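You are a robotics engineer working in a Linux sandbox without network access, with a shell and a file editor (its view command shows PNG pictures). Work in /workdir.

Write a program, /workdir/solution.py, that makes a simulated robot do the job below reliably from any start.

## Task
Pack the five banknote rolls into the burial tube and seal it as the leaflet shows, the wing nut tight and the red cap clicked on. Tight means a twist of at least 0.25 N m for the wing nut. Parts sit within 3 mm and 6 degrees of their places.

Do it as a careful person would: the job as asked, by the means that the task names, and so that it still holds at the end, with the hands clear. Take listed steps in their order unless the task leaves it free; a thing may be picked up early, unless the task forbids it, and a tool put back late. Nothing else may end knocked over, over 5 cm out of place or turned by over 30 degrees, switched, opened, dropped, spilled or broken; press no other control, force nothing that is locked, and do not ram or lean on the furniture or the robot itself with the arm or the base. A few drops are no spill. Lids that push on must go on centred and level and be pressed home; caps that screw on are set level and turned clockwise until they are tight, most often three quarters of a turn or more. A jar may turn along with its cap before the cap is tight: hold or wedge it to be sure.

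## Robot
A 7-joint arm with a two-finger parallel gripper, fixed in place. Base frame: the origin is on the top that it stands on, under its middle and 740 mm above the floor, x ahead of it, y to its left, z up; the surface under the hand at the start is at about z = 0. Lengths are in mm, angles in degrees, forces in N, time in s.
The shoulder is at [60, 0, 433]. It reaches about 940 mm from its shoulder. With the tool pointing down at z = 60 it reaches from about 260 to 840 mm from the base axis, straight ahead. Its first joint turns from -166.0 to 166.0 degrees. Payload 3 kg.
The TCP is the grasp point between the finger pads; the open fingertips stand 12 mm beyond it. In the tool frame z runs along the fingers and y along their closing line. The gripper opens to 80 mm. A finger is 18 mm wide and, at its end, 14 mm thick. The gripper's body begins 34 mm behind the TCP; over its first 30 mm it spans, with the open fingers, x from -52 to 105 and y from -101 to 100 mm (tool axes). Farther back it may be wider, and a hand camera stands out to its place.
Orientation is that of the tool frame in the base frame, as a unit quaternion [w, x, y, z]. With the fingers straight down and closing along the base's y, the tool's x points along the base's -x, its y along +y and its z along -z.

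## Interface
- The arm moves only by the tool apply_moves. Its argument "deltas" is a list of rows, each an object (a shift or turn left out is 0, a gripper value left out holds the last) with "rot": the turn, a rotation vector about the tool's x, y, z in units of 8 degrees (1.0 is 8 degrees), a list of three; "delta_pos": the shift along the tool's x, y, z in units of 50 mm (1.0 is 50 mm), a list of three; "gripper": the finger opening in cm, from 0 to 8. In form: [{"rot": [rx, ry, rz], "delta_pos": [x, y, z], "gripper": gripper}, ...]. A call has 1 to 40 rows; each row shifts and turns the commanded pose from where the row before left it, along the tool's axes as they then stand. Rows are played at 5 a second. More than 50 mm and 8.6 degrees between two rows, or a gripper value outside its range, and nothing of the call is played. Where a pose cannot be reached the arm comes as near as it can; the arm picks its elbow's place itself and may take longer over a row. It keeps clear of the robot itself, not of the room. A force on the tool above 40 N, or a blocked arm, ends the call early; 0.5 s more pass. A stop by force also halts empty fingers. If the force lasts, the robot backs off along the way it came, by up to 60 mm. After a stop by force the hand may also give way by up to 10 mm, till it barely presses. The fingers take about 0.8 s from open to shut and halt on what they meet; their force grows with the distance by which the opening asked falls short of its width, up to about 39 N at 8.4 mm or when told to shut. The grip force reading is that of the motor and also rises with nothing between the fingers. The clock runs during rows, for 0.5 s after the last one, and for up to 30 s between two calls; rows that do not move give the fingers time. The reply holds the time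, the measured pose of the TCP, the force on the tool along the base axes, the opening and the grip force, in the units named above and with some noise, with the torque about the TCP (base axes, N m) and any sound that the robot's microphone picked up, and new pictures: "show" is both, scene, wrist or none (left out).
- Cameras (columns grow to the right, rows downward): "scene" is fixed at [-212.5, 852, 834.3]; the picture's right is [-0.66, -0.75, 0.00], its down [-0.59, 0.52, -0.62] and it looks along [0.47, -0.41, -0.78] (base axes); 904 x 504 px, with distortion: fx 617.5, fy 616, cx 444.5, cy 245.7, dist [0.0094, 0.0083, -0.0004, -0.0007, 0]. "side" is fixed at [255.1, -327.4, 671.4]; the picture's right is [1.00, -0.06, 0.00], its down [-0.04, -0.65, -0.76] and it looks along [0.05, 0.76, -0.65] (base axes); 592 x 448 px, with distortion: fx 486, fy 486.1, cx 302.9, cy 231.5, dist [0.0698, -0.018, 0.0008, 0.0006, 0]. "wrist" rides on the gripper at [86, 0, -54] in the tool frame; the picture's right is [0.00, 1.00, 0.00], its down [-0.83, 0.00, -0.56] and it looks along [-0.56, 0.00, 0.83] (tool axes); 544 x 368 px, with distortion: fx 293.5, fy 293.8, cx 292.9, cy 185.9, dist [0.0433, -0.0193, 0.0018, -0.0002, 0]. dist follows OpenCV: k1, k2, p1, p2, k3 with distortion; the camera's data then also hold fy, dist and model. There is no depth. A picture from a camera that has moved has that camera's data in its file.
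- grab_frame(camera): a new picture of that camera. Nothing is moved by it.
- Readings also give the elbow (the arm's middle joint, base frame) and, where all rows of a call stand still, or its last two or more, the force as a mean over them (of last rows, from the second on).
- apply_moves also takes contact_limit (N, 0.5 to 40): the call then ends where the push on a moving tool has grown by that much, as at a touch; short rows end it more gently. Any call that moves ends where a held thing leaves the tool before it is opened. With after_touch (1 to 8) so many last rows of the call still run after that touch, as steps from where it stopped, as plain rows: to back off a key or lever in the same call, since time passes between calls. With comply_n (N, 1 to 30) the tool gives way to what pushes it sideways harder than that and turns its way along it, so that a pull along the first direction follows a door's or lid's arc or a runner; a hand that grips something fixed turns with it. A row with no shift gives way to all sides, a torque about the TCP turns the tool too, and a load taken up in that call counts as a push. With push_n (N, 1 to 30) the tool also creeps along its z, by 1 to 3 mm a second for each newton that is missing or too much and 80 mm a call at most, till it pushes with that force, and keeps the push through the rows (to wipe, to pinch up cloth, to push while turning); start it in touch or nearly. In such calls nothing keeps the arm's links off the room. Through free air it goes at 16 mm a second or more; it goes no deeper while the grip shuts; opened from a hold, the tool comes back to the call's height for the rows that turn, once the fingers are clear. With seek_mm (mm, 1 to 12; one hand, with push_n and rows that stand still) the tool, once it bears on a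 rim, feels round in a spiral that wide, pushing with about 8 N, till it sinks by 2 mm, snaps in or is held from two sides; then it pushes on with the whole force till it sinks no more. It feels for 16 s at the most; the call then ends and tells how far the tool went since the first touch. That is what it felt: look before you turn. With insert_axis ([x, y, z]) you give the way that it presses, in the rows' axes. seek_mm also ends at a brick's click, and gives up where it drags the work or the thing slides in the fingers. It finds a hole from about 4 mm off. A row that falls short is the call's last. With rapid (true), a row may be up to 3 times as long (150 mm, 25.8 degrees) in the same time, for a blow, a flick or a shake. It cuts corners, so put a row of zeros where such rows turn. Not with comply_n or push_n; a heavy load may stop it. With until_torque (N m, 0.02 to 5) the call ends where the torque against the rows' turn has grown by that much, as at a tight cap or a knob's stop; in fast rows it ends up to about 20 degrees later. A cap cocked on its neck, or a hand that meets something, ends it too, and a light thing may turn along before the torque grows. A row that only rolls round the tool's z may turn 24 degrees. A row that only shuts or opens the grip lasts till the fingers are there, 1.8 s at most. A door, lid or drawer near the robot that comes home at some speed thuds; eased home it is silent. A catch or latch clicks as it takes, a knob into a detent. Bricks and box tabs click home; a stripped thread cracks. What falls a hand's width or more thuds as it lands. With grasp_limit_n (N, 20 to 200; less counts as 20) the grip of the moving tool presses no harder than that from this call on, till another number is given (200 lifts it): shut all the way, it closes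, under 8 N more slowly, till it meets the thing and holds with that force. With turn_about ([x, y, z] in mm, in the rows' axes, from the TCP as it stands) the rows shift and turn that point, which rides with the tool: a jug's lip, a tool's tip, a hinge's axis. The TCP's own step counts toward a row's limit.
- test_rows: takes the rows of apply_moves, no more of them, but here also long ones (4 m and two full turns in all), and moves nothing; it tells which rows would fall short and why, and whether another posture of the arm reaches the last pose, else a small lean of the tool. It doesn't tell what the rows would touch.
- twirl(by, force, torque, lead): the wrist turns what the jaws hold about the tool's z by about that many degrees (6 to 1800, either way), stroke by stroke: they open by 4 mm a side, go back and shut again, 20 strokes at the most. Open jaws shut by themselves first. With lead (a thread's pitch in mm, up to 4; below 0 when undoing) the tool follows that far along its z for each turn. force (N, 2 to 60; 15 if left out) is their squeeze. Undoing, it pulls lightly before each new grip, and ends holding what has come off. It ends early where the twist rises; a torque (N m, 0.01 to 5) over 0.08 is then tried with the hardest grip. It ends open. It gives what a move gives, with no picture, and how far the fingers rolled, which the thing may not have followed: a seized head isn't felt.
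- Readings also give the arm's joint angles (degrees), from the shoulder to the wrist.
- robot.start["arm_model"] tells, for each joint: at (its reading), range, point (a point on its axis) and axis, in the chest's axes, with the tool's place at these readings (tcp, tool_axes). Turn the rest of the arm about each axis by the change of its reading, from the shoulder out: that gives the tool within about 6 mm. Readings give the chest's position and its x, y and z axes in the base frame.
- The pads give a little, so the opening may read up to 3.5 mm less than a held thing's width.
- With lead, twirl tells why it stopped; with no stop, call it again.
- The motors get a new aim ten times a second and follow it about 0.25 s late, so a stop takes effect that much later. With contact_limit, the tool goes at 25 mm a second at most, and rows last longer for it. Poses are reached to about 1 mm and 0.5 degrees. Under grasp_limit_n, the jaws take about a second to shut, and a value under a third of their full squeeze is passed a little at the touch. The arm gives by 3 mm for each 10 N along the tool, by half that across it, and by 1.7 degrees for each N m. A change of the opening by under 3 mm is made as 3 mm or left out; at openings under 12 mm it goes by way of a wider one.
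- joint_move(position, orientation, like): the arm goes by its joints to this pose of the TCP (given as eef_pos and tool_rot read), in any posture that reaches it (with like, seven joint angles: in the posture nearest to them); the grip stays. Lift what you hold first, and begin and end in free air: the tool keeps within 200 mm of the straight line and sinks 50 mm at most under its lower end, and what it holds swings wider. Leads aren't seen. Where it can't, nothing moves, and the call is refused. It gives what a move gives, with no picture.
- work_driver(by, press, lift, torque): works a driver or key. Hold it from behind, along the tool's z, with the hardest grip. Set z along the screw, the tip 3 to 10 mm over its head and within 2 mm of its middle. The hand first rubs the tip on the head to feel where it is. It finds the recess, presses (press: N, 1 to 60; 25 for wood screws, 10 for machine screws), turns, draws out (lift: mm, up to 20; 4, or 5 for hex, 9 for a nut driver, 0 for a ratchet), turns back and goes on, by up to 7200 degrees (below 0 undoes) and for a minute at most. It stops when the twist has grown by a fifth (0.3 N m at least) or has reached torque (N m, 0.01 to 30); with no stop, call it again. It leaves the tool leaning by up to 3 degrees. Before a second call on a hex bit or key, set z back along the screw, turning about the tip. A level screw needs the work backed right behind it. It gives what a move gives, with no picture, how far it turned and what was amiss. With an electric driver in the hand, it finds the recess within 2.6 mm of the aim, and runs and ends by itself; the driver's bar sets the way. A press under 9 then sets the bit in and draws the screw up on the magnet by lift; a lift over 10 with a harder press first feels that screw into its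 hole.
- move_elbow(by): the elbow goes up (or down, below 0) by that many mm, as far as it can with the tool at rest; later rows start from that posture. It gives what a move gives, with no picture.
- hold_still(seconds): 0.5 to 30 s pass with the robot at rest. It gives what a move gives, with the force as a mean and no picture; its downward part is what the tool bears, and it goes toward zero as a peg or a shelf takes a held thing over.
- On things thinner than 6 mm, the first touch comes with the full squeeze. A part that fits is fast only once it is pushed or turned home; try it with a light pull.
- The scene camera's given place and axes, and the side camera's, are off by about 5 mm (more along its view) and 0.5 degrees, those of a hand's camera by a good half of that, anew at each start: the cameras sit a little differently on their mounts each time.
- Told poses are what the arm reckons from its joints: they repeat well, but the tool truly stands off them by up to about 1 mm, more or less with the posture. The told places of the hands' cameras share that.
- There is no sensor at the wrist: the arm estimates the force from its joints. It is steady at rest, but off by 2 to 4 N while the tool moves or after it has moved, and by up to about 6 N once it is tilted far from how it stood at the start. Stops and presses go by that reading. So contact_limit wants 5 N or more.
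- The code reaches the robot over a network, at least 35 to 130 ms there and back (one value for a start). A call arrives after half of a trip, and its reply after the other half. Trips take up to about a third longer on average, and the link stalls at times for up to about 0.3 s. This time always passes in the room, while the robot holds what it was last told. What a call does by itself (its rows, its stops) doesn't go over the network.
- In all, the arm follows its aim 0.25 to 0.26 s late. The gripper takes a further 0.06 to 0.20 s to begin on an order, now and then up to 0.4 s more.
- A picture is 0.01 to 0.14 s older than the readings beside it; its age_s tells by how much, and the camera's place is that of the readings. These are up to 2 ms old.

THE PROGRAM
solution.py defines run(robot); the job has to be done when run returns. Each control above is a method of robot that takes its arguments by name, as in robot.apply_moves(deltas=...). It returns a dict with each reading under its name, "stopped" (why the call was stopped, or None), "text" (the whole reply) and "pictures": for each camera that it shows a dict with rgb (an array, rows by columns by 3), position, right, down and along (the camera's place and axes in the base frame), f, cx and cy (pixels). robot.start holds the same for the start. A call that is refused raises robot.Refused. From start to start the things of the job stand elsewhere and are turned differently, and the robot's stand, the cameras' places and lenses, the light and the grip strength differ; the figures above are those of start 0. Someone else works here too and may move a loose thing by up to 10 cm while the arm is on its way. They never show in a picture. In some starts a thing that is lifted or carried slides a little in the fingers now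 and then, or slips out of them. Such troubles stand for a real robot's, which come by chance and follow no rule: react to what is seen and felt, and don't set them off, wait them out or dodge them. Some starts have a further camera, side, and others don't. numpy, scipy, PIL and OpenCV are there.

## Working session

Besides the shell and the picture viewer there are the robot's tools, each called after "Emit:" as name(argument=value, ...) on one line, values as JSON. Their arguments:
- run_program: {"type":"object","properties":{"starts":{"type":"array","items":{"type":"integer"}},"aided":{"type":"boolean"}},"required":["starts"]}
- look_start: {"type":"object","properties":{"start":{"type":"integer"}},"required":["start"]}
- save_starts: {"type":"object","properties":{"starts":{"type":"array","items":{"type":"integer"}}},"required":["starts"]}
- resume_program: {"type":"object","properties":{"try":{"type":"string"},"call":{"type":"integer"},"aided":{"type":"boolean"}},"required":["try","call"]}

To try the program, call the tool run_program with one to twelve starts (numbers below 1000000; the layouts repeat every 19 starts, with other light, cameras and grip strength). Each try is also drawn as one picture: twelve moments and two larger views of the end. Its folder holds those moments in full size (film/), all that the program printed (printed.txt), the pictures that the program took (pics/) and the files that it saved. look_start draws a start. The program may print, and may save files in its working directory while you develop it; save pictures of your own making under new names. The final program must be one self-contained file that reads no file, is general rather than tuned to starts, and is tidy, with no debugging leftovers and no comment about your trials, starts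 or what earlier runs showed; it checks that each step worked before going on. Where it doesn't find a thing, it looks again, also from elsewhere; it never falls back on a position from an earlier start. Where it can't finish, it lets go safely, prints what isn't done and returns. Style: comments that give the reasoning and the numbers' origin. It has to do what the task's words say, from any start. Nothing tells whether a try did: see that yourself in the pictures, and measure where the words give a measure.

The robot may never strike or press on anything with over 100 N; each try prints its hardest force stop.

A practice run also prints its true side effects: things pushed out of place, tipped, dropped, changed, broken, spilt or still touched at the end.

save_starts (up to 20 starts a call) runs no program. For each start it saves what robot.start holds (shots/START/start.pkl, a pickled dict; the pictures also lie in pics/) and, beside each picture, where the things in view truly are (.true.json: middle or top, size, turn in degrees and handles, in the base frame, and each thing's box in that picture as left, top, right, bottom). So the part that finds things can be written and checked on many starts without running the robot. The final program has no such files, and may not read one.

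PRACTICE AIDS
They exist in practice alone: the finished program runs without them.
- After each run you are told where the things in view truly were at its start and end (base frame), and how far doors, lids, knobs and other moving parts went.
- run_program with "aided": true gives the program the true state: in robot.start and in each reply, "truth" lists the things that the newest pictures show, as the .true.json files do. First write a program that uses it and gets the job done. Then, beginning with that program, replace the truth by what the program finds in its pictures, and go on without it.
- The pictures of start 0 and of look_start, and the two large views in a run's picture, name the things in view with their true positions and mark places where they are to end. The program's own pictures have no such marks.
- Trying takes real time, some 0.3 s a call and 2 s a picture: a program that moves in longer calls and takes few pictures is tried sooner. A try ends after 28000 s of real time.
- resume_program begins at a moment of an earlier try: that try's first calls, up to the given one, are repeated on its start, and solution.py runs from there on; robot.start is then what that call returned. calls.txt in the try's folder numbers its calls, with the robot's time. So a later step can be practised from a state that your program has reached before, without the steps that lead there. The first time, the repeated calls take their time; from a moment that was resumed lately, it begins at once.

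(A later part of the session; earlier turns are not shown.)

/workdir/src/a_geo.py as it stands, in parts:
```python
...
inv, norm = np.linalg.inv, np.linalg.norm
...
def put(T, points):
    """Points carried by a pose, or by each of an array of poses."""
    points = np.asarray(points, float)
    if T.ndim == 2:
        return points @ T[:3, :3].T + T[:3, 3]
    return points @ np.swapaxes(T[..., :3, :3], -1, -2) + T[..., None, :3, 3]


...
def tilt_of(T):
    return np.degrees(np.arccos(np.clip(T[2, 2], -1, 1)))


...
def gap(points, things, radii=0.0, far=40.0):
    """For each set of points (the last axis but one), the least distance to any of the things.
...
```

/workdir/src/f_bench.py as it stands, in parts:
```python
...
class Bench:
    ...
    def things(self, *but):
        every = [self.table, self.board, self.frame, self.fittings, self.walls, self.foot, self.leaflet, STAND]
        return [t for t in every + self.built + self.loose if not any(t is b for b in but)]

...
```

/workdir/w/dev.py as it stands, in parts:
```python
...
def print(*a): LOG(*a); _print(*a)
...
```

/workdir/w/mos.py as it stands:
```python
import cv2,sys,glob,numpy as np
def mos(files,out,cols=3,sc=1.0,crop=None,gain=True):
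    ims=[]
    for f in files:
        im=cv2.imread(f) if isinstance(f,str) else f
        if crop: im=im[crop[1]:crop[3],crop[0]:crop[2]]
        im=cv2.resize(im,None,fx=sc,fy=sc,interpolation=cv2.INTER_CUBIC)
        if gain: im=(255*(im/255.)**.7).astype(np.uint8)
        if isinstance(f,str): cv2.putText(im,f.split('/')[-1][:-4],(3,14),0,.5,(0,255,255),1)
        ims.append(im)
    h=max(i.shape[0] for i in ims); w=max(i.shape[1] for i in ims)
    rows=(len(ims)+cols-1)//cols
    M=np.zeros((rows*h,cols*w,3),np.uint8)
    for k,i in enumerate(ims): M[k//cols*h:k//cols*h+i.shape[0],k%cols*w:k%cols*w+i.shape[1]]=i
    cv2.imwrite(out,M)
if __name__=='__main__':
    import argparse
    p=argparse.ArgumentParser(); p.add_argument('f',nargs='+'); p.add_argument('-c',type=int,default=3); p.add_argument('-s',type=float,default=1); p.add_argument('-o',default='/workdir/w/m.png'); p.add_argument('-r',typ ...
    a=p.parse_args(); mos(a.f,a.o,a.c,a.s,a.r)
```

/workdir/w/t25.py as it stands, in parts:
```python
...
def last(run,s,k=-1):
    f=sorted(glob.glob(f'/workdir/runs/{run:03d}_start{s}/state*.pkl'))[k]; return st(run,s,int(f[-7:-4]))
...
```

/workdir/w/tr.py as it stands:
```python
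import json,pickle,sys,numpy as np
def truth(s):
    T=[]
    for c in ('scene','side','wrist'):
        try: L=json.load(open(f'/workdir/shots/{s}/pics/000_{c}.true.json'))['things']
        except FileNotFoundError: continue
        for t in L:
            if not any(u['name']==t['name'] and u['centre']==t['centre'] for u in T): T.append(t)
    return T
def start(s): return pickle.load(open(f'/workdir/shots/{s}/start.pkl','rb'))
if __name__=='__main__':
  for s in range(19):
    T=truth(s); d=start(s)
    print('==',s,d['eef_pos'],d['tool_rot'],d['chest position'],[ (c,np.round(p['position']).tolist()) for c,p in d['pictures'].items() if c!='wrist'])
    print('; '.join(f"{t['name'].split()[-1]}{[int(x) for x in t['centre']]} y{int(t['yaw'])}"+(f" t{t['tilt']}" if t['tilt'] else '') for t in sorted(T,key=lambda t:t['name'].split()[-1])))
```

```bash
cd /workdir; cat src/f_bench.py; cat w/ed.py w/t9.py w/t18.py w/t20.py w/t22.py w/t25.py w/t26.py w/dev.py w/build.py
```

```text
# ---------------------------------------------------------------------------------------------
# The bench: what is where, and the looks that keep this up to date

# Joint moves keep above this layer, so they clear even things that were moved unseen: with the
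# route's margin it is as high as the pipe, the tallest loose thing.
LOW_LAYER = Thing(Shape([box((-1500, 1500), (-1500, 1500), (-300, 102))], 500), np.eye(4))
TRAVEL_HEIGHT = 135.0

# The parts, easiest to find first, so that each masks its edges for the harder ones.
KIT = ["pipe", "lid", "carrier", "ring", "puck"] + ["roll"] * 5 + ["cap", "washer", "nut"]

# The least merit of a find: between that of true finds (0.4 to 0.7, less for the nut and the thin
# ring) and that of the best chance match.
SURE = {"lid": 0.36, "washer": 0.32, "pipe": 0.33, "carrier": 0.3, "ring": 0.27, "nut": 0.27}


def sure(name):
    return SURE.get(name, 0.2)


class Bench:
    def __init__(self, robot):
        self.robot, self.arm = robot, Arm(robot)
        self.mount = np.eye(4)
        self.camera = inv(self.arm.tool) @ View(robot.start["pictures"]["wrist"]).told
        self.loose, self.built = [], []
        self.held = self.hold = None        # the thing in the hand, posed in the tool frame, and how

    def lay_out(self, board):
        self.board, self.table = Thing(BOARD, board), Thing(TABLE, np.eye(4))
        self.frame, self.fittings, self.walls = (Thing(s, board) for s in (FRAME, FITTINGS, WALLS))
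        self.foot = Thing(FOOT, board @ shift(FOOT_PLACE))
        self.leaflet = Thing(LEAFLET, board @ shift(LEAFLET_PLACE))
        self.heading = heading_of(board[:, 0])

    def things(self, *but):
        every = [self.table, self.board, self.frame, self.fittings, self.walls, self.foot, self.leaflet, STAND]
        return [t for t in every + self.built + self.loose if not any(t is b for b in but)]

    def screens(self, *but):
        """What may hide a part from the camera."""
        load = [self.held.moved(self.arm.tool)] if self.held else []
        return self.things(self.table, self.board, self.frame, self.walls, *but) + load

    def level(self, place):
        return BOARD_TOP if (np.abs(put(inv(self.board.T), place)[:2]) < BOARD_HALF).all() else 0.0

    def body(self):
        """Points all over the hand and its load, in the tool frame."""
        return np.concatenate([hand_points(self.arm.width)[::3]] + ([self.held.skin] if self.held else []))

    def replace(self, old, new):
        self.loose = [t for t in self.loose if t is not old] + [new]
        return new

    # -- Looking

    def travel(self, q):
        self.arm.travel(q, self.things() + [LOW_LAYER], self.body())

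    def look(self, **options):
        """A picture from the hand at rest, without the fingers."""
        self.arm.move(rest=1, loaded=True, show="wrist", **options)
        view = View(self.arm.reply["pictures"]["wrist"], self.mount)
        view.clear = view.without([put(self.arm.tool, block.corners) for block in fingers(self.arm.width)], 2)
        return view

    def look_at(self, target, distance, facing=None, period=360, lean=34, care=0.8):
        """A picture from that far off a point, heading near facing and leaning near lean (34 looks
        straight down) as far as the arm can. care is the cost of a degree of heading."""
        things, points, options = self.things() + [LOW_LAYER], self.body(), []
        for heading, slant in itertools.product(range(0, 360, 15), (0, 12, 24, 40)):
            T = stance(heading, lean - slant)
            eye = T @ self.camera
            T = shift(target - eye[:3, 2] * distance - eye[:3, 3]) @ T
            T = raised(T, max(0, TRAVEL_HEIGHT - put(T, points)[:, 2].min()))
            cost = slant + (0 if facing is None else care * abs(wrap(heading - facing, period)))
            cost += 60 * hidden(target[None] + 10 * Z, put(T, self.camera[:3, 3]), [STAND, TRUNK, self.leaflet])[0]
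            options.append((cost + 0.05 * norm(twist(self.arm.tool, T)), T))
        best = (np.inf, None)
        for cost, T in sorted(options, key=lambda o: o[0]):
            if cost < best[0] and gap(put(T, points), things + [TRUNK]) > 25:
                found = best_posture([T], things, self.arm.q)
                if found and cost + found[0] < best[0]:
                    best = cost + found[0], found[1][-1]
        if best[1] is None:
            raise Trouble("no place to look from")
        self.travel(best[1])
        return self.look()

    def sweep(self, x=0.0, facing=0.0):
        """Pictures from above all along the board, each overlapping half of the last."""
        ys = np.linspace(-380, 380, 5) * (-1 if put(inv(self.board.T), self.arm.tool[:3, 3])[1] > 0 else 1)
        views = []
        for y in ys:
            try:
                views.append(self.look_at(put(self.board.T, [x, y, 0]), 420, self.heading + facing, 180))
            except Trouble as trouble:
                print(f"One place was not looked at: {trouble}.")
        return views

    def survey(self):
        """Find the board, calibrate the hand camera on it, and find the leaflet and the parts."""
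        views = [View(picture) for picture in self.robot.start["pictures"].values()]
        for bearing in (0, -50, 50, -100, 100, None):
            board = rough_board(views)
            if board is not None:
                break
            if bearing is None:
                raise Trouble("the green board is nowhere to be seen")
            self.lay_out(shift([5000, 0, 0]))       # nothing is known: only the stand is in the way
            views.append(self.look_at(SHOULDER * [1, 1, 0] + spin(2, bearing) @ X * 380, 520))
        for _ in range(3):
            self.lay_out(board)
            views = self.sweep()
            board = rough_board(views)
            if board is None:
                break
            steps = np.arange(-21, 22, 3)
            board = best_motion(Thing(BOARD, board), slides(board, steps, steps, np.arange(-3, 3.1, 0.75)), views, [])[1].T
            self.lay_out(board)
            self.find_leaflet(views)
            # Views from three sides tell the camera's own offset from the board's.
            views += [self.look_at(self.foot.middle - 40 * Z, 290, self.heading + side, lean=22) for side in (-90, 0, 90)]
            self.mount, board, miss = calibrate(views, board, [STAND])
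            self.lay_out(board)
            if miss < 0.5 and evidence(self.frame, views, [])[0] > 0.3:
                self.find_leaflet(views)
                self.foot = fit(self.foot, views[-3:], [], [0.6, 0.6, 0, 0, 0, 0], (2, 1.5))
                self.stock(views)
                return
        raise Trouble("the board and the foot could not be made out")

    def find_leaflet(self, views):
        motions = slides(self.leaflet.T, range(-12, 40, 4), range(-110, 111, 4), range(-8, 9, 2))
        self.leaflet = fit(best_motion(self.leaflet, motions, views, [])[1], views, [], [5, 5, 0, 0, 0, 2])

    # -- Finding

    def search(self, name, views, near=None, but=()):
        """Candidates (merit, thing) for a part that is not among the known ones, best first."""
        shape, others = SHAPES[name], self.screens(*but)
        region = Region(self.board.T, 340, 560) if near is None else Region(shift(near * [1, 1, 0]), 150, 150)
        bodies = [t.skin for t in others if t is not self.fittings and t is not STAND]
        if name in ("nut", "washer"):
            bodies += [put(self.board.T, joined(s.creases(20))[0]) for s in FITTINGS.solids + FRAME.solids]
        masks, found = [view.without(bodies, 3) for view in views], []
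        solid = [t for t in others if t is not self.fittings or name in ("nut", "washer")]
        for place in clues(shape, views, masks, region, (14, 6) if name == "ring" else (8, 0)):
            if np.abs(put(inv(self.board.T), place)[1]) < 570 and gap(place[None] + 20 * Z, [self.walls]) > 0:
                fits = [self.settled(merit, thing, views, others)
                        for merit, thing in poses_near(shape, place, self.restings(name, place), views, others)
                        if gap(thing.middle[None], solid) > 5 and gap(thing.skin, solid) > -4]
                found += sorted(fits, key=lambda f: -f[0])[:1]
        return sorted(found, key=lambda f: -f[0])

    def restings(self, name, place):
        """The ways (attitude, level) in which a part can rest about here. At the board's edge it
        may be on either side, and washer and nut may be propped on it by 15 to 35 degrees."""
        local = put(inv(self.board.T), place)[:2]
        beyond, flat = np.abs(local) - BOARD_HALF, ATTITUDES.get(name, UPRIGHT)
        levels = [BOARD_TOP] * bool(beyond.max() < 14) + [0.0] * bool(beyond.max() > -14)
        ways = [(R, level + 3 * (name == "ring")) for level in levels for R in flat]
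        if name in ("washer", "nut") and -14 < beyond.max() < 25:
            for outward in self.heading + np.array([90 - 90 * np.sign(local[0]), 90 * np.sign(local[1])])[beyond > -14]:
                ways += [(tipped(tilt, outward) @ R, 0.0) for tilt in (18, 30) for R in flat if R[2, 2] > 0.99]
            if name == "nut":       # on the rim of its hub and the corner of one wing
                ways += [(R, 0.0) for R in turned([tipped(32, 0)], 12)]
        return ways

    def settled(self, merit, thing, views, others):
        """A find that is nearly flat, made to rest on the table, the board or the rails if it fits
        about as well there: that is surer than the pictures' idea of its height and tilt. One that
        is tilted counts for less unless it touches what would hold it so."""
        tilt, up = tilt_of(thing.T), thing.T[:3, 2]
        rest = 90 * round(tilt / 90)
        if abs(tilt - rest) > (14 if thing.name in ("cap", "roll") else 9):
            props = [[self.table, self.board]] if tilt > 100 else [[self.table], [self.board]]
            afloat = max(abs(gap(thing.skin, prop)) for prop in props)
            return merit * np.clip(1.15 - 0.1 * afloat, 0.7, 1), thing
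        flat = thing.moved(about(thing.middle, swing(up, unit(up * [1, 1, 0]) if rest == 90 else Z * np.sign(up[2]))))
        ray = thing.middle - min((view.eye for view in views), key=lambda eye: norm(eye - thing.middle))
        rests = []
        for level in (0, BOARD_TOP) + (RAIL_TOP,) * (thing.name == "ring"):
            rested = flat.moved(shift(ray / ray[2] * (level - flat.skin[:, 2].min())))
            rested = fit(rested, views, others, [2, 2, 0, 0, 0, 4], (3, 2, 1.5))
            off_board = (np.abs(put(inv(self.board.T), rested.middle)[:2]) - BOARD_HALF).max()
            borne = {0: True, BOARD_TOP: off_board < 3, RAIL_TOP: gap(rested.skin, [self.fittings]) < 1}[level]
            if borne and gap(rested.skin, [self.board, self.fittings]) > -2:
                rests.append((merit_of(rested, views, others), rested))
        return max([(0.75 * merit, (merit, thing))] + [(r[0], r) for r in rests], key=lambda r: r[0])[1]

    def stock(self, views):
        """Take stock of all loose parts anew."""
        self.loose, wanted = [], list(KIT)
        for thing in self.built:
            wanted.remove(thing.name)
        for name in dict.fromkeys(wanted):
            count = wanted.count(name)
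            for _ in range(min(count, 3)):
                for merit, thing in self.search(name, views) if count else ():
                    # The small parts are only guesses for now; they get a close look in their turn.
                    least = sure(name) * (0.5 if name in SMALL else 1)
                    if count and merit > least and gap(thing.skin, self.loose) > -4 and gap(thing.middle[None], self.loose) > 5:
                        self.loose.append(Thing(thing.shape, thing.T, name in SMALL or tilt_of(thing.T) > 5))
                        count -= 1

    def review(self, view, *but):
        """Someone may have moved a thing: look nearby for those that this picture should show
        and does not."""
        for thing in [t for t in self.loose if t not in but]:
            others = self.screens(thing)
            if evidence(thing, [view], others)[1] > 0.75 and merit_of(thing, [view], others) < 0.5 * sure(thing.name):
                merit, found = (self.search(thing.name, [view], thing.middle, [thing]) or [(0, None)])[0]
                if merit > sure(thing.name):
                    self.replace(thing, Thing(found.shape, found.T, doubt=True))

def sub(f,a,b):
    f=[x for x in __import__('glob').glob('/workdir/src/*.py') if x.split('/')[-1].startswith(f)][0]
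    s=open(f).read(); assert s.count(a)==1,(f,a,s.count(a)); open(f,'w').write(s.replace(a,b))
def cut(f,a,z,b):
    "replace from a up to (not including) z"
    f=[x for x in __import__('glob').glob('/workdir/src/*.py') if x.split('/')[-1].startswith(f)][0]
    s=open(f).read(); assert s.count(a)==1,(f,a,s.count(a)); i=s.index(a); k=s.index(z,i+len(a)) if z else len(s); open(f,'w').write(s[:i]+b+s[k:])
exec(open('/workdir/w/lib.py').read())
def bench(s):
    class R: start=tr.start(s)
    b=Bench(R); T=tr.truth(s)
    f=[t for t in T if 'foot' in t['name']][0]; b.lay_out(pose(spin(2,f['yaw']+90),f['centre'][:2]+[0])@shift([-30,0,0]))
    for t in T:
        n=t['name'].split()[-1]
        if n in SHAPES:
            R_=spin(2,t['yaw']+90*(n=='carrier'))@spin(0,-t['tilt'] if t['tilt']>45 else 0); sh=SHAPES[n]
            th=Thing(sh,pose(R_,t['centre']-R_@sh.middle)); lo=th.skin[:,2].min()
            b.loose.append(th.moved(shift(Z*(min((0,8,14),key=lambda z:abs(z-lo))-lo))))
    return b
if __name__=='__main__':
  FALL=dict(ring=25,puck=80,carrier=30)
  for s in map(int,sys.argv[1:]):
    b=bench(s); o=f'{s}: '
    for name in ['ring','puck','carrier']+['roll']*5+['pipe','lid','washer','nut','cap']:
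        C=[t for t in b.loose if t.name==name]
        if not C: continue
        th=max(C,key=lambda t:tilt_of(t.T)); t0=time.time()
        if name=='roll':
            car=b.built[2]; goals=[Goal(car.T@shift(c+Z*4),18,(0,11)) for c in CUPS if gap(put(car.T,c+Z*30)[None],b.built[3:])>0]
        else: goals=[Goal(b.foot.T@turn(Z*a)@shift(Z*SEATS[name]),ROD_TIP-SEATS[name],(0,FALL.get(name,3)),peek=True) for a in (range(0,180,15) if name=='nut' else [0])]
        p=best_transfer(th,goals,b.things(th),b.arm.q); b.loose.remove(th)
        if p:
            h,a,l=p; b.built.append(Thing(th.shape,l.goal.T)); fall=(l.tool@inv(h.T))[2,3]-l.goal.T[2,3]
            o+=f'{name}{"L"*int(tilt_of(th.T)>45)} {h.lean} c{a.cost:.0f}/{l.cost:.0f} f{fall:.0f} {time.time()-t0:.0f}s; '
        else: b.built.append(Thing(th.shape,goals[0].T)); o+=f'{name}{"L"*int(tilt_of(th.T)>45)} NONE; '
    print(o,flush=True)
exec(open('/workdir/w/t9.py').read().split("if __name__")[0])
def LEAN(h): return round(float(np.degrees(np.arctan2(h.T[2,0],-h.T[2,2]))))
class Done(Exception): pass
def plan(b,parts,goals):
    t0=time.time(); p=best_transfer(parts,goals,b.things(),b.arm.q)
    if p: return f'{LEAN(p[1])} c{p[2].cost:.0f}/{p[3].cost:.0f} {time.time()-t0:.0f}s'
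    def take(part,hold,berth): raise Done(f'RESTAGE {LEAN(hold)} c{berth.cost:.0f}')
    b.take=take
    try: b.restage(parts,goals)
    except (Done,Trouble) as e: return f'{e} {time.time()-t0:.0f}s'
if __name__=='__main__':
  for s in map(int,sys.argv[1:]):
    b=bench(s); b.__class__=Job; C=[t for t in b.loose if t.name=='cap']
    if not C: print(s,'no cap'); continue
    b.built=[Thing(SHAPES[x],b.foot.T@shift(Z*SEATS[x])) for x in ('ring','puck','carrier','pipe','lid','washer')]+[Thing(SHAPES['nut'],b.foot.T@shift(Z*NUT_DOWN))]
    o=f'{s} {put(inv(b.board.T),C[0].middle).round()} hd{heading_of((inv(b.board.T)@C[0].T)[:,2]):.0f} leaflet? '
    for c in (C[0],flipped(C[0])):
        b.loose=[c]; o+=plan(b,[c],b.goals('cap'))+' | '
    print(o,flush=True)
exec(open('/workdir/w/lib.py').read())
src=open('/workdir/w/dev.py').read(); exec(src[src.index('def restore'):]); Count=lambda r,n: r
def st(run,s,n):
    class R: start=tr.start(s%19)
    return restore(Job,R,pickle.load(open(f'/workdir/runs/{run:03d}_start{s}/state{n:03d}.pkl','rb')))
def pv(run,s,n,w=''): return pview(glob.glob(f'/workdir/runs/{run:03d}_start{s}/p{n:03d}_{w}*.pkl')[0])
if __name__=='__main__':
  for s,n,ks in((12,239,(241,243)),(9,242,(244,247)),(4,264,(267,269)),(4,264,(273,275))):
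    b=st(16,s,n); old=[t for t in b.loose if t.name=='nut']; V=[pv(16,s,k) for k in ks]; t0=time.time()
    print(s,[(round(m,2),t.middle.round(1),round(tilt_of(t.T))) for m,t in b.search('nut',V,old[0].middle,old)[:3]],round(time.time()-t0,1))
  ims=[]
  for s,k in((12,253),(12,255),(9,258),(4,286)):
    v=pv(16,s,k,'inhand'); t=Thing(SHAPES['nut'],v.d['thing']); T=v.d['tool']; t0=time.time(); f,m=pose_in_hand(t,v,T,put(T,Z*PAD)); print(s,k,m,twist(t.T,f.T),f.middle-t.middle,time.time()-t0); ims.append(draw(v,[f],zoom=f,size=360))
  mos(ims,'w/m.png',4,gain=False)
  for s,d,V,k,b in sets():
    for n in('nut','washer'):
        W=[v for v in V if n in str(v.tag)]; T=true_of(d,n)[0]; t0=time.time()
        for U in (W[:2],W[:3]) if W else ():
            r=b.search(n,U,np.array(T['centre'])); print(s,n,len(U),[round(m,2) for m,t in r[:3]],err(d,r[0][1]) if r else None,round(time.time()-t0,1))
exec(open('/workdir/w/t20.py').read().split("if __name__")[0])
exec(open('/workdir/w/t18.py').read().split('\n',1)[1].split('if __name__')[0])
if __name__=='__main__':
  for s,d,V,k,b in sets():
    if s==7:
        W=[v for v in V if 'nut' in str(v.tag)]; r=b.search('nut',W,np.array(true_of(d,'nut')[0]['centre'])); print([(round(m,2),err(d,t)) for m,t in r[:2]])
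  b=st(16,4,264)
  for k in(269,275):
    th=Thing(SHAPES['nut'],pv(16,4,k).d['found']); b.loose=[t for t in b.loose if t.name!='nut']+[th]
    print(k,plan(b,[th],b.goals('nut')))
    for h in nut_holds(th,b.things(th)):
        a=best_berth(th.shape,h,[Goal(th.T)],b.things(th),b.arm.q,th); l=best_berth(th.shape,h,b.goals('nut'),b.things(th),b.arm.q); print('   ',LEAN(h),round(h.width),round(h.cost),a and round(a.cost),l and round(l.cost),round(room((th.T@h.T)[None],h.width+14,b.things(th))[0],1),end=';')
    print()
exec(open('/workdir/w/t22.py').read().split("\nif __name__")[0])
def last(run,s,k=-1):
    f=sorted(glob.glob(f'/workdir/runs/{run:03d}_start{s}/state*.pkl'))[k]; return st(run,s,int(f[-7:-4]))
def blame(tool,op,things):
    return [(t.name or [k for k,v in globals().items() if v is t.shape][:1],round(float(gap(put(tool,HAND_BODY),[t])),1),round(float(gap(put(tool,finger_points(op)),[t])),1)) for t in things if room(tool[None],op,[t])[0]<5]
if __name__=='__main__':
  b=last(17,25); print([(t.name,t.middle.round()) for t in b.loose+b.built[-2:]])
  home=Thing(SHAPES["cap"], b.goals("cap")[0].T); tool=shift(put(home.T, Z * (home.shape.high[2] + FINGERTIP))) @ stance(0)
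  print(tool[:3,3],[len(postures(tool@turn(Z*a))) for a in range(0,360,40)], [best_posture([tool@turn(Z*a),raised(tool@turn(Z*a),50)],b.things(),b.arm.q) is not None for a in range(0,360,40)])
  q=postures(tool); print(arm_gap(q,b.things()).max(), [(t.name,arm_gap(q,[t]).max().round()) for t in b.things()])
exec(open('/workdir/w/t25.py').read().split("\nif __name__")[0])
b=last(17,25)
for x,y in ():
    o=[]
    tool=shift([x,y,164.5+7.5])@HOLDS['nut'][0].T
    for yaw in range(0,360,20):
        s=tool@turn(Z*yaw); f=best_posture([s@turn(Z*a) for a in(240,120,0)]+[raised(s,50)],[b.table,STAND],b.arm.q)
        if f: o.append((round(f[0]),f[1][-1].round()))
    print(x,y,len(o),min(o,key=lambda a:a[0]) if o else None)
b=last(17,21); v=pv(17,21,33,'placed'); 
b.arm.q=min(postures(v.d['tool']),key=strain); b.arm.width=80; print(b.arm.q)
parts=[t for t in b.loose if t.name=='puck']
for rest in b.rests(parts[0].shape,*parts):
    p=best_transfer(parts,[rest],b.things(),b.arm.q)
    if p: break
print(LEAN(p[1]),p[2].cost,p[2].q,p[2].top[:3,3]); things=b.things()+[LOW_LAYER]; g=p[2].q
for q in (b.arm.q,g): print(gap(put(frames(q)[6],b.body()),things+[TRUNK]),arm_gap(q,things),arm_gap(q,b.things()))
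t0=time.time()
try: print(route(b.arm.q,g,things,b.body()))
except Trouble as e: print(e)
print(time.time()-t0)
import pickle, os, time
np.set_printoptions(precision=1, suppress=True, linewidth=200)
def LOG(*a):
    with open('log.txt','a') as f: f.write(' '.join(map(str,a))+'\n')
_print=print
def print(*a): LOG(*a); _print(*a)
class Count:
    def __init__(s, r, n=0): s.r=r; s.n=n; s.start=r.start; s.Refused=r.Refused; s.truth=r.start.get('truth') or []
    def __getattr__(s, k):
        f=getattr(s.r,k)
        def g(**a):
            s.n+=1; o=f(**a)
            t=[l for l in o['text'].split('\n') if any(w in l.lower() for w in('sound','heard','thud','click','crack'))]
            if t: print(f'   #{s.n} SOUND',t)
            if o.get('stopped'): LOG(f'   #{s.n} STOP {k}:',o['stopped'][:170])
            if o.get('truth'): s.truth=o['truth']
            return o
        return g
def _draw(view,things,others,zoom,label,size=300):
    im=(255*(view.rgb[:,:,::-1]/255.)**.75).astype(np.uint8)
    u=view.pixels(zoom.skin).clip(0,view.size); m=(u.min(0)+u.max(0))/2; s=size/2/((u.max(0)-u.min(0)).max()/2+12); o=size/2-s*m
    im=cv2.warpAffine(im,np.array([[s,0,o[0]],[0,s,o[1]]]),(size,size),flags=cv2.INTER_CUBIC)
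    for t in things:
        for p in view.pixels(view.outline(t,[x for x in things if x is not t]+others)[0])*s+o: cv2.circle(im,(int(p[0]*16),int(p[1]*16)),10,(0,255,255) if t.shape.tint in('red','orange') else (0,0,255),-1,cv2.LINE_AA,4)
    cv2.putText(im,label,(3,14),0,.45,(255,255,0),1); return im
def LEAN(h): return round(float(np.degrees(np.arctan2(h.T[2,0],-h.T[2,2]))))
def _trace(self,what,thing=None,found=None,views=None,group=None,goal=None,hold=None,**d):
    if hold: d['lean']=LEAN(hold); d['w']=float(hold.width)
    a=self.arm; n=self.robot.n; s=f"#{n} {a.reply['clock']:.0f}s {what}"
    if found is not None:
        s+=f" {found.name} d{found.middle-thing.middle} r{thing.T[:3,:3]@twist(thing.T,found.T)}"
        TT=[t for t in self.robot.truth if t['name'].split()[-1]==found.name]
        if TT: t=min(TT,key=lambda t:norm(t['centre']-found.middle)); s+=f" E{found.middle-t['centre']} t{tilt_of(found.T):.0f}/{t['tilt']}"
        cv2.imwrite(f'v{n:03d}_{what.replace(" ","")}.png',_draw(views[-1],group or [found],[],found,f'{n} {what} {found.name}'))
        v=views[-1]; pickle.dump(dict(rgb=v.rgb.astype(np.uint8),T=v.T,told=v.told,focal=v.focal,centre=v.centre,dist=v.dist,clear=v.clear,tool=a.tool,width=a.width,name=found.name,thing=thing.T,found=found.T),open(f'p{n:03d}_{what.replace(" ","")}.pkl','wb'))
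    else:
        s+=f" p{a.tool[:3,3]} w{a.width} g{a.reply['grasp_force']} F{a.force}"
        if goal is not None: s+=f" off{a.tool[:3,3]-goal[:3,3]}"
    LOG(s,' '.join(f'{k}={round(v,2) if isinstance(v,float) else v}' for k,v in d.items() if v is not None and k!='stopped'))
Hands.trace=_trace
_persist=Job.persist
def _p(self,name,work): _persist(self,name,work); save(self,name)
Job.persist=_p
_run=run
def run(robot): _run(Count(robot))
def save(b,tag):
    st=dict(n=b.robot.n,mount=b.mount,camera=b.camera,board=b.board.T,foot=b.foot.T,leaflet=b.leaflet.T,loose=[(t.name,t.T,t.doubt) for t in b.loose],built=[(t.name,t.T,False) for t in b.built],held=b.held and (b.held.name,b.held.T),aim=b.arm.aim)
    pickle.dump(st,open(f'state{b.robot.n:03d}.pkl','wb')); LOG(f'== {tag} at call {b.robot.n}')
def restore(cls,robot,st):
    b=cls.__new__(cls); b.robot=Count(robot,st['n']); b.arm=Arm(b.robot); A=np.array
    b.mount,b.camera=A(st['mount']),A(st['camera']); b.lay_out(A(st['board'])); b.foot=Thing(FOOT,A(st['foot'])); b.leaflet=Thing(LEAFLET,A(st['leaflet']))
    b.hold=None; b.loose,b.built=([Thing(SHAPES[x[0]],A(x[1]),*x[2:]) for x in st[k]] for k in('loose','built')); b.held=st['held'] and Thing(SHAPES[st['held'][0]],A(st['held'][1])); b.arm.aim=A(st['aim'])
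    return b
import glob,sys
s=''.join(open(f).read() for f in sorted(glob.glob('/workdir/src/[a-y]_*.py')))
for f in sys.argv[1:]: s+='\n\n'+open(f).read()
compile(s,'solution.py','exec'); open('/workdir/solution.py','w').write(s); print(s.count('\n'),'lines')
```

```bash
cd /workdir; cat src/e_find.py; cat w/lib.py; ls runs | tail -30
```

```text
# ---------------------------------------------------------------------------------------------
# Finding things in pictures

def level_grid(xs, ys, z=0.0):
    return np.stack(np.broadcast_arrays(xs[None], ys[:, None], z), -1).astype(float)


def rough_board(views):
    """The board's pose to about a centimetre: the rectangle of its size that holds most of the
    green seen on the table, and has least green round it."""
    steps = np.arange(-1100, 1101, 8.0)
    grid = level_grid(steps, steps, BOARD_TOP)
    green = np.max([sample(v.tints["green"], uv) * v.sees(uv) for v in views for uv in [v.pixels(grid)]], axis=0)
    green[norm(grid, axis=2) > 1050] = 0
    window, found = level_grid(*[np.arange(-400, 401, 8.0)] * 2), []
    for yaw in range(-90, 90, 3):
        outside = (np.abs((window @ spin(2, yaw))[..., :2]) - BOARD_HALF + 6).max(2)
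        kernel = np.clip(-outside / 8, -1, 1) * (outside < 40)
        kernel += 0.3 * np.clip(-outside / 150, 0, 1)       # of equals, take the centred one
        fitness = cv2.filter2D(green, -1, kernel, borderType=cv2.BORDER_CONSTANT)
        found.append((fitness.max(), yaw, grid.reshape(-1, 3)[fitness.argmax()] * [1, 1, 0]))
    fitness, yaw, place = max(found, key=lambda f: f[0])
    if fitness < 250:       # under a tenth of the board
        return None
    outward = spin(2, yaw)[:, 0] @ (place - SHOULDER) > 0
    return pose(spin(2, yaw if outward else yaw + 180), place)


def best_motion(thing, motions, views, others, grade="coarse"):
    """Of many small motions, the one that lays the thing's outline best on the views' edges (and
    its body on its colour). Returns the merit and the moved thing."""
    merit = np.zeros(len(motions))
    for view in views:
        P, T, share = view.outline(thing, others)
        if len(P):
            every = max(1, len(P) // 70)
            P, T = put(motions, P[::every]), T[::every] @ np.swapaxes(motions[:, :3, :3], 1, 2)
            merit += share * np.average(view.likeness(P, T, grade), 0, (1, 2))
            if thing.shape.tint:
                uv = view.pixels(0.8 * P + 0.2 * put(motions, thing.middle[None]))
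                merit += share * sample(view.tints[thing.shape.tint], uv).mean(1)
    return merit.max(), thing.moved(motions[merit.argmax()])


def slides(T, xs, ys, yaws=(0,)):
    """Motions in the plane of pose T."""
    return T @ np.array([pose(spin(2, a), (x, y, 0)) for a in yaws for x in xs for y in ys]) @ inv(T)


def shakes(centre, slack, axes=np.eye(3)):
    """Motions about a centre that fill a cloud of the given size; the first is none at all."""
    x = np.random.default_rng(1).normal(size=(400, 6)) * slack * np.linspace(0, 1, 400)[:, None] ** 0.3
    x, motions = x @ np.kron(np.eye(2), axes).T, np.tile(np.eye(4), (len(x), 1, 1))
    motions[:, :3, :3], motions[:, :3, 3] = Rotation.from_rotvec(x[:, 3:], degrees=True).as_matrix(), x[:, :3]
    return about(centre, motions)


def calibrate(views, board, others):
    """The true mount of the hand camera and the pose of the board, fitted together to the board's
    fixed edges in views from different sides. Returns both and the edges' median miss in pixels."""
    # What is told is off by about 3 mm and 0.3 degrees for the camera, and the arm adds its own
    # error of under a millimetre to each view. The board lies flat on the table.
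    slack = np.r_[[3, 3, 3, 0.4, 0.4, 0.4], [20, 20, 0.5, 0.05, 0.05, 3], [0.3, 0.3, 0.3, 0.03, 0.03, 0.03] * len(views)]
    total = np.zeros(len(slack))
    for reach in (7, 5, 4, 3, 2.5, 2, 1.5, 1.5):
        x = (total * slack).reshape(-1, 6)
        mount, place = motion(x[0], 0 * Z), motion(x[1], board[:3, 3]) @ board
        marks = [Thing(BOARD, place), Thing(FITTINGS, place), Thing(FOOT, place @ shift(FOOT_PLACE))]
        rows = []
        for k, view in enumerate(views):
            view.T = view.told @ mount @ motion(x[2 + k], 0 * Z)
            P, gain, offsets = joined(view.sightings(m, others + [o for o in marks if o is not m], reach) for m in marks)
            J = np.zeros((len(P), len(slack) // 6, 6))
            J[:, 0] = J[:, 2 + k] = -levers(P, gain, view.eye) @ np.kron(np.eye(2), view.T[:3, :3])
            J[:, 1] = levers(P, gain, place[:3, 3])
            rows.append((J.reshape(len(P), -1) * slack, offsets))
        J, offsets = joined(rows)
        total += robust_step(J, offsets, reach, total)
    for view in views:
        view.T = view.told @ mount
    return mount, place, np.median(np.abs(offsets))


def tipped(tilt, toward=90):
    """The turn that tips z by so many degrees toward a heading."""
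    return spin(2, toward) @ spin(1, tilt) @ spin(2, -toward)


def turned(attitudes, step, period=360):
    return [spin(2, yaw) @ R for R in attitudes for yaw in range(0, period, step)]


# The ways each part can rest on a flat top: standing or on its side, and the nut also on its wing
# tips and the rim of its hub.
UPRIGHT, LYING = [np.eye(3)], {"roll": 90, "cap": 90, "nut": 126}
ATTITUDES = {"carrier": turned(UPRIGHT, 8, 72), "roll": UPRIGHT + turned([tipped(90)], 10, 180),
             "cap": UPRIGHT + turned([tipped(90)], 15),
             "nut": turned(UPRIGHT, 10, 180) + turned([tipped(LYING["nut"])], 10)
             + turned([tipped(90) @ spin(2, roll) for roll in (-14, 0, 14)], 10)}

# Circles (height, radius) on the tops of the grey parts.
CIRCLES = {"ring": [(6, 58), (6, 52)], "pipe": [(110, 55), (110, 52)], "lid": [(16, 58), (31.5, 20.5)],
           "carrier": [(4, 50.5), (48, 8)], "washer": [(9, 15), (9, 4.4)]}


class Region:
    """The part of the table that a search covers, in cells of 2 mm: a rectangle round pose T."""
    CELL = 2.0

    def __init__(self, T, half_x, half_y):
        self.T, self.half = T, np.array([half_x, half_y])
        self.grid = put(T, level_grid(*(np.arange(-h, h, self.CELL) for h in self.half)))

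    def count(self, P, weights, spread):
        """The weights summed near each cell."""
        cells = ((put(inv(self.T), P)[:, :2] + self.half) / self.CELL).round().astype(int)
        inside = ((cells >= 0) & (cells < self.grid.shape[1::-1])).all(1)
        sums = np.zeros(self.grid.shape[:2])
        np.add.at(sums, (cells[inside, 1], cells[inside, 0]), weights[inside])
        return blur(sums, spread / self.CELL)

    def peaks(self, merit, count):
        top = (merit == cv2.dilate(merit, np.ones((9, 9)))) & (merit > max(0.15 * merit.max(), 1e-6))
        return self.grid[top][np.argsort(-merit[top])[:count]]


def clues(shape, views, masks, region, levels):
    """Places worth a closer search: patches of the part's colour, middles of its circles, or for
    the nut, spots where edges of many directions meet. masks leave out what is known already."""
    if shape.tint:
        places = []
        for height, spread in ((12, 14), (55, 8)) if shape.name == "roll" else ((8, shape.radius / 2),):
            colour = sights = 0.5
            for view, mask in zip(views, masks):
                uv = view.pixels(region.grid + Z * (height + np.mean(levels)))
                seen = view.sees(uv, mask)
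                colour, sights = colour + seen * sample(view.tints[shape.tint], uv), sights + seen
            merit = blur((colour - 0.5) / sights, spread / region.CELL)
            places += list(region.peaks(merit * (merit > 0.1), 5))
        return places
    merits = []
    for level in levels:
        merit = 0
        for (view, mask), (height, radius) in itertools.product(zip(views, masks), CIRCLES.get(shape.name, [(10, 0)])):
            uv, along = (a[view.sees(view.edgels[0], mask)] for a in view.edgels)
            P = view.ground(uv, level + height)
            step = view.ground(uv + along, level + height) - P
            length, out = np.minimum(norm(step, axis=1), 3), np.cross(Z, unit(step))
            if radius:
                merit += sum(region.count(P + side * radius * out, length / radius ** 0.5, 2.5) for side in (1, -1))
            else:
                doubled = (out[:, 0] + 1j * out[:, 1]) ** 2
                merit += region.count(P, length, 7) - np.hypot(*(region.count(P, length * part, 7)
                                                                 for part in (doubled.real, doubled.imag)))
        merits.append(merit)
    return list(region.peaks(np.max(merits, axis=0), 6))


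def colouring(thing, views, others):
    """The share of the thing's body that shows its colour."""
    inside = thing.middle + 0.7 * (thing.skin - thing.middle)
    shown = [sample(view.tints[thing.shape.tint], uv)[view.sees(uv) & ~hidden(inside, view.eye, others, 1.5)]
             for view in views for uv in [view.pixels(inside)]]
    return sum(s.sum() for s in shown) / (sum(len(s) for s in shown) + 1)


def merit_of(thing, views, others):
    """How surely the views show the thing there: its edges, and its colour if it has one."""
    return evidence(thing, views, others)[0] * (colouring(thing, views, others) ** 2 if thing.shape.tint else 1)


def poses_near(shape, place, restings, views, others):
    """The best fits, with their merits, of a shape that rests at about this place in one of the
    given ways (attitude, level)."""
    steps = {"roll": np.arange(-12, 13, 3), "nut": np.arange(-15, 16, 2.5)}.get(shape.name, np.arange(-6, 7, 2))
    motions, matches, fits = slides(np.eye(4), steps, steps), [], []
    views = [view for view in views if view.sees(view.pixels(place + Z * restings[0][1]))] or views
    for R, level in restings:
        T = pose(R, (place - R @ shape.middle) * [1, 1, 0] + Z * (level - (shape.skin @ R[2]).min()))
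        matches.append(best_motion(Thing(shape, T), motions, views, others))
    for _, thing in sorted(matches, key=lambda m: -m[0])[:6 if shape.name == "nut" else 3]:
        if shape.name in SMALL:     # edges of small parts lie close together and would mislead the fit
            for size in (1.5, 1, 0.5):
                thing = best_motion(thing, shakes(thing.middle, size * np.array([1, 1, 1, 4, 4, 4])), views, others, "fine")[1]
            fits.append(fit(thing, views, others, [3, 3, 3, 8, 8, 8], (1.5, 1.5)))
        else:
            fits.append(fit(thing, views, others, [6, 6, 3, 4, 4, 15], (5, 3.5, 2.5, 1.5)))
    return [(merit_of(thing, views, others), thing) for thing in fits]


def flipped(thing):
    return Thing(thing.shape, thing.T @ about(thing.shape.middle, turn(X * 180)))


def underside_mark(thing, view, others):
    """How clearly a picture shows the mark of the underside where the thing's pose puts it: the
    cap's hole, which is under half as bright as its side, or the big dark figure that standing
    rolls have 11 to 21 mm above their foot."""
    eye = put(inv(thing.T), view.eye)
    toward = unit(eye * [1, 1, 0])
    if thing.name == "cap":
        facing, P = -unit(eye)[2], put(thing.T, np.outer([0, 1.5, 3, 7.4], toward) + np.outer([0, 0, 0, 10], Z))
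        if facing < 0.25 or not view.sees(view.pixels(P)).all() or hidden(P, view.eye, others).any():
            return 0.0
        red = sample(view.rgb[..., 0], view.pixels(P))
        return facing * (0.45 - red[:3].min() / (red[3] + 1))
    P = put(thing.T, (spin(2, np.arange(-66, 67, 4)) @ toward * 12)[:, None] + np.outer(np.arange(5, 61), Z))
    uv = view.pixels(P)
    seen = (view.sees(uv) & ~hidden(P.reshape(-1, 3), view.eye, others).reshape(P.shape[:2])).all(1)
    shade = np.log(sample(view.rgb[..., 1], uv) + 4)[seen]
    return np.clip(np.median(shade, axis=1, keepdims=True) - shade[:, 7:16] - 0.1, 0, 0.3).sum() / 100


def right_way_up(thing, views, others):
    """A cap or lying roll with its underside where the pictures show it, and how clear that is."""
    marks = [sum(underside_mark(t, view, others) for view in views) for t in (thing, flipped(thing))]
    return thing if marks[0] >= marks[1] else flipped(thing), abs(marks[0] - marks[1])


def pose_in_hand(thing, view, tool, pad):
    """How a held thing sits in the fingers, and the merit of that. It mostly sits as it was taken,
    but it can sink between the pads and swivel about them: that has to fit clearly better."""
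    axes, slack = tool[:3, :3], np.array([1.5, 0.5, 1.5, 0.7, 1.5, 0.7])
    sunk = np.array([shift(-Z * depth) @ about(pad, turn(axes[:, 1] * angle))
                     for depth in range(-2, 16) for angle in range(-15, 16, 3)])
    starts = [thing] + [best_motion(thing, motions, [view], [], grade)[1] for motions, grade in (
        (sunk, "coarse"), (sunk, "fine"), (shakes(pad, 3 * slack, axes), "coarse"))]
    if thing.name in SMALL:
        slid = np.array([shift(axes @ [x, 0, z]) for x in range(-7, 8) for z in range(-7, 8)])
        swivelled = [best_motion(thing.moved(about(pad, turn(axes[:, 1] * angle))), slid, [view], [])
                     for angle in range(-45, 46, 5)]
        starts += [start for _, start in sorted(swivelled, key=lambda s: -s[0])[:4]]
    fits = [fit(thing, [view], [], slack / 2, (3, 2, 1.5), axes)]
    for start in starts:
        fits.append(fit(start, [view], [], 2 * slack, (5, 3, 2, 1.5), axes))
        for size in (1, 0.4):
            start = best_motion(start, shakes(pad, size * slack, axes), [view], [], "fine")[1]
        fits.append(fit(start, [view], [], slack, (2, 1.5), axes))
    merits = [evidence(t, [view], [])[0] * max(0.8, 1 - 0.03 * norm(t.skin - thing.skin, axis=1).mean()) for t in fits]
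    return fits[np.argmax(merits)], max(merits)
import glob,sys,os,json,pickle,time
sys.path.insert(0,'/workdir/w')
for _f in sorted(glob.glob('/workdir/src/[a-y]_*.py')): exec(compile(open(_f).read(),_f,'exec'))
np.set_printoptions(precision=2,suppress=True,linewidth=200)
from mos import mos
def pic(f):
    d=json.load(open(f[:-4]+'.json')); d['rgb']=cv2.imread(f)[:,:,::-1].copy(); return d
def rundir(n): return glob.glob(f'/workdir/runs/{n:03d}_*')[0]
def wpic(run,n,cam='wrist'): return pic(f'{rundir(run)}/pics/{n:03d}_{cam}.png')
def draw(view,things,others=(),zoom=None,size=440,label='',sc=1.5,mask=False):
    im=(255*(view.rgb[:,:,::-1]/255.)**.75).astype(np.uint8)
    if mask: im[view.clear==0]//=2
    uvs=[view.pixels(view.outline(t,[o for o in list(others)+list(things) if o is not t])[0]) for t in things]
    if zoom is not None:
        u=view.pixels(put(zoom.T,zoom.shape.skin)).clip(0,view.size); m=(u.min(0)+u.max(0))/2; s=size/2/((u.max(0)-u.min(0)).max()/2+10); W=(size,size); o=size/2-s*m
    else: s=sc; o=np.zeros(2); W=tuple((view.size*s).astype(int))
    im=cv2.warpAffine(im,np.array([[s,0,o[0]],[0,s,o[1]]]),W,flags=cv2.INTER_CUBIC)
    for k,uv in enumerate(uvs):
        for u in uv*s+o: cv2.circle(im,(int(u[0]*16),int(u[1]*16)),12,[(0,0,255),(0,255,255),(255,0,255),(255,255,0)][k%4],-1,cv2.LINE_AA,4)
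    cv2.putText(im,label,(3,14),0,.5,(0,255,255),1); return im
def load_log(run,s):
    d=pickle.load(open(f'/workdir/runs/{run:03d}_start{s}/log.pkl','rb'))
    for e in d['log']:
        v=View(e['pic']); v.tag=e['tag']
        v.clear=v.without([put(e['tool'],block.corners) for block in fingers(e['width'])],2)
        e['view']=v
    return d
import tr
NM={'ring':'ring','puck':'puck','carrier':'carrier','roll':'roll','pipe':'pipe','lid':'lid','washer':'washer','nut':'nut','cap':'cap'}
def true_of(d,name): return [t for t in d['truth'] if t['name'].split()[-1]==name]
def err(d,th):
    T=true_of(d,th.shape.name)
    if not T: return '?'
    t=min(T,key=lambda t:norm(t['centre']-th.middle)); return f"d{(th.middle-t['centre']).round(1)} tilt {tilt_of(th.T):.0f}/{t['tilt']} yaw {heading_of(th.T[:,0]):.0f},{heading_of(th.T[:,2]):.0f}/{t['yaw']:.0f}"
def setup(run,s):
    d=load_log(run,s); V=[e['view'] for e in d['log']]; n=sum(v.tag=='survey' for v in V); k=n+sum(v.tag=='foot' for v in V)
    B=rough_board(V[:n]); r=np.arange(-21,22,3)
    B1=best_motion(Thing(BOARD,B),slides(B,r,r,np.arange(-3,3.1,.75)),V[:n],[])[1].T
    m,P,miss=calibrate(V[:k],B1,[STAND])
    for v in V: v.T=v.told@m
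    return d,V,k,P
def pview(f):
    d=pickle.load(open(f,'rb')); t=d['told']
    v=View(dict(right=t[:3,0],down=t[:3,1],along=t[:3,2],position=t[:3,3],f=d['focal'][0],fy=d['focal'][1],cx=d['centre'][0],cy=d['centre'][1],dist=d['dist'],rgb=d['rgb'])); v.T=d['T']; v.clear=d['clear']; v.d=d
    return v
def mkview(d):
    t=d['told']; v=View(dict(right=t[:3,0],down=t[:3,1],along=t[:3,2],position=t[:3,3],f=d['focal'][0],fy=d['focal'][1],cx=d['centre'][0],cy=d['centre'][1],dist=d['dist'],rgb=d['rgb'])); v.T=d['T']; v.clear=d['clear']; v.d=d; v.tag=d.get('tag'); return v
def sets():
    for s,T,V,k,P in pickle.load(open('/workdir/w/sets.pkl','rb')):
        class R: start=tr.start(s)
        b=Bench(R); b.lay_out(P); yield s,dict(truth=T),[mkview(v) for v in V],k,b
007_start4
007_start6
008_start11
009_start11
009_start12
009_start9
010_start11
010_start12
010_start9
011_start11
011_start12
012_start12
013_start12
014_start12
015_start12
016_start12
016_start4
016_start9
017_start19
017_start20
017_start21
017_start22
017_start24
017_start25
017_start26
017_start27
017_start29
017_start30
017_start31
017_start32
```

```bash
cd /workdir; export OMP_NUM_THREADS=1 OPENBLAS_NUM_THREADS=1; cat > w/t27.py <<'E'
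exec(open('/workdir/w/t25.py').read().split("\nif __name__")[0])
for s in (19,26,22,27,30,24):
    b=last(17,s); B=inv(b.board.T)
    print(s,'board',b.board.T[:2,3],b.heading,'leaflet',put(B,b.leaflet.T[:3,3]),'built',[t.name for t in b.built])
    for t in b.loose:
        if t.name=='roll' and tilt_of(t.T)>20: print('   ',t.middle,put(B,t.middle),'axis',(B@t.T)[:3,2],t.doubt, 'near',[(o.name or [k for k,v in globals().items() if v is o.shape][:1],round(float(gap(t.skin,[o],far=100)))) for o in b.things(t,b.table) if gap(t.skin,[o],far=100)<100])
E
python3 w/t27.py; ls runs/017_start22 | head -20; ls runs/017_start22/film
```

```text
19 board [319.35 399.13] -0.1065596013541427 leaflet [168.4    0.05   0.  ] built ['ring', 'puck', 'carrier', 'roll', 'roll', 'roll', 'roll']
    [294.32 786.3   11.94] [-25.73 387.12  12.2 ] axis [-0.1   0.99  0.  ] False near [(['BOARD'], 4), (['FITTINGS'], 45)]
26 board [317.68 399.78] 0.04807699436508294 leaflet [168.3    0.33  -0.  ] built ['ring', 'puck', 'carrier', 'roll', 'roll', 'roll', 'roll']
    [215.06 800.95  11.93] [-102.28  401.25   11.89] axis [-0.  1.  0.] False near [(['BOARD'], 19), (['FITTINGS'], 57)]
22 board [317.3   49.91] 0.013211086465338686 leaflet [168.25   0.31  -0.  ] built ['ring', 'puck', 'carrier', 'roll', 'roll', 'roll', 'roll']
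    [508.17 301.64  11.93] [190.93 251.69  12.04] axis [-1. -0. -0.] True near [(['BOARD'], 8), (['FITTINGS'], 41), (['LEAFLET'], 29)]
27 board [317.64 299.27] -0.13364170804969694 leaflet [168.35   0.22  -0.  ] built ['ring', 'puck', 'carrier', 'roll', 'roll', 'roll', 'roll']
    [507.69 553.64  11.94] [189.45 254.81  12.31] axis [ 1.   -0.03  0.  ] False near [(['BOARD'], 7), (['FITTINGS'], 38), (['LEAFLET'], 32)]
30 board [317.54   0.44] 0.007320194993162916 leaflet [168.34   0.36  -0.  ] built ['ring', 'puck', 'carrier', 'roll', 'roll', 'roll', 'roll']
    [511.19 259.17  11.94] [193.67 258.71  11.92] axis [ 1. -0.  0.] False near [(['BOARD'], 11), (['FITTINGS'], 40), (['LEAFLET'], 36)]
24 board [ 224.9  -225.25] -44.96909804060255 leaflet [168.48   0.19   0.  ] built ['ring', 'puck', 'carrier', 'roll', 'roll', 'roll', 'roll']
    [ 601.49 -130.42   11.94] [199.42 333.24  11.71] axis [ 1.    0.08 -0.  ] False near [(['BOARD'], 16), (['FITTINGS'], 46)]
calls.txt
film
film.png
log.txt
p018_relocated.pkl
p020_relocated.pkl
p026_inhand.pkl
p026_stack.pkl
p028_inhand.pkl
p028_stack.pkl
p033_placed.pkl
p033_stack.pkl
p036_relocated.pkl
p038_relocated.pkl
p046_inhand.pkl
p053_relocated.pkl
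p055_relocated.pkl
p061_inhand.pkl
p061_stack.pkl
p063_inhand.pkl
00_0s.png
01_17s.png
02_61s.png
03_91s.png
04_110s.png
05_134s.png
06_168s.png
07_208s.png
08_250s.png
09_304s.png
10_359s.png
11_404s.png
```

```bash
cd /workdir; python3 -c "
import cv2,numpy as np
ims=[cv2.imread(f'runs/017_start{s}/film/'+sorted(__import__('os').listdir(f'runs/017_start{s}/film'))[-1]) for s in (19,22,26,24)]
print(ims[0].shape)
ims=[cv2.resize(i,(800,int(800*i.shape[0]/i.shape[1]))) for i in ims]
cv2.imwrite('w/m.png',np.vstack([np.hstack(ims[:2]),np.hstack(ims[2:])]))"
```

```text
(400, 640, 3)
```

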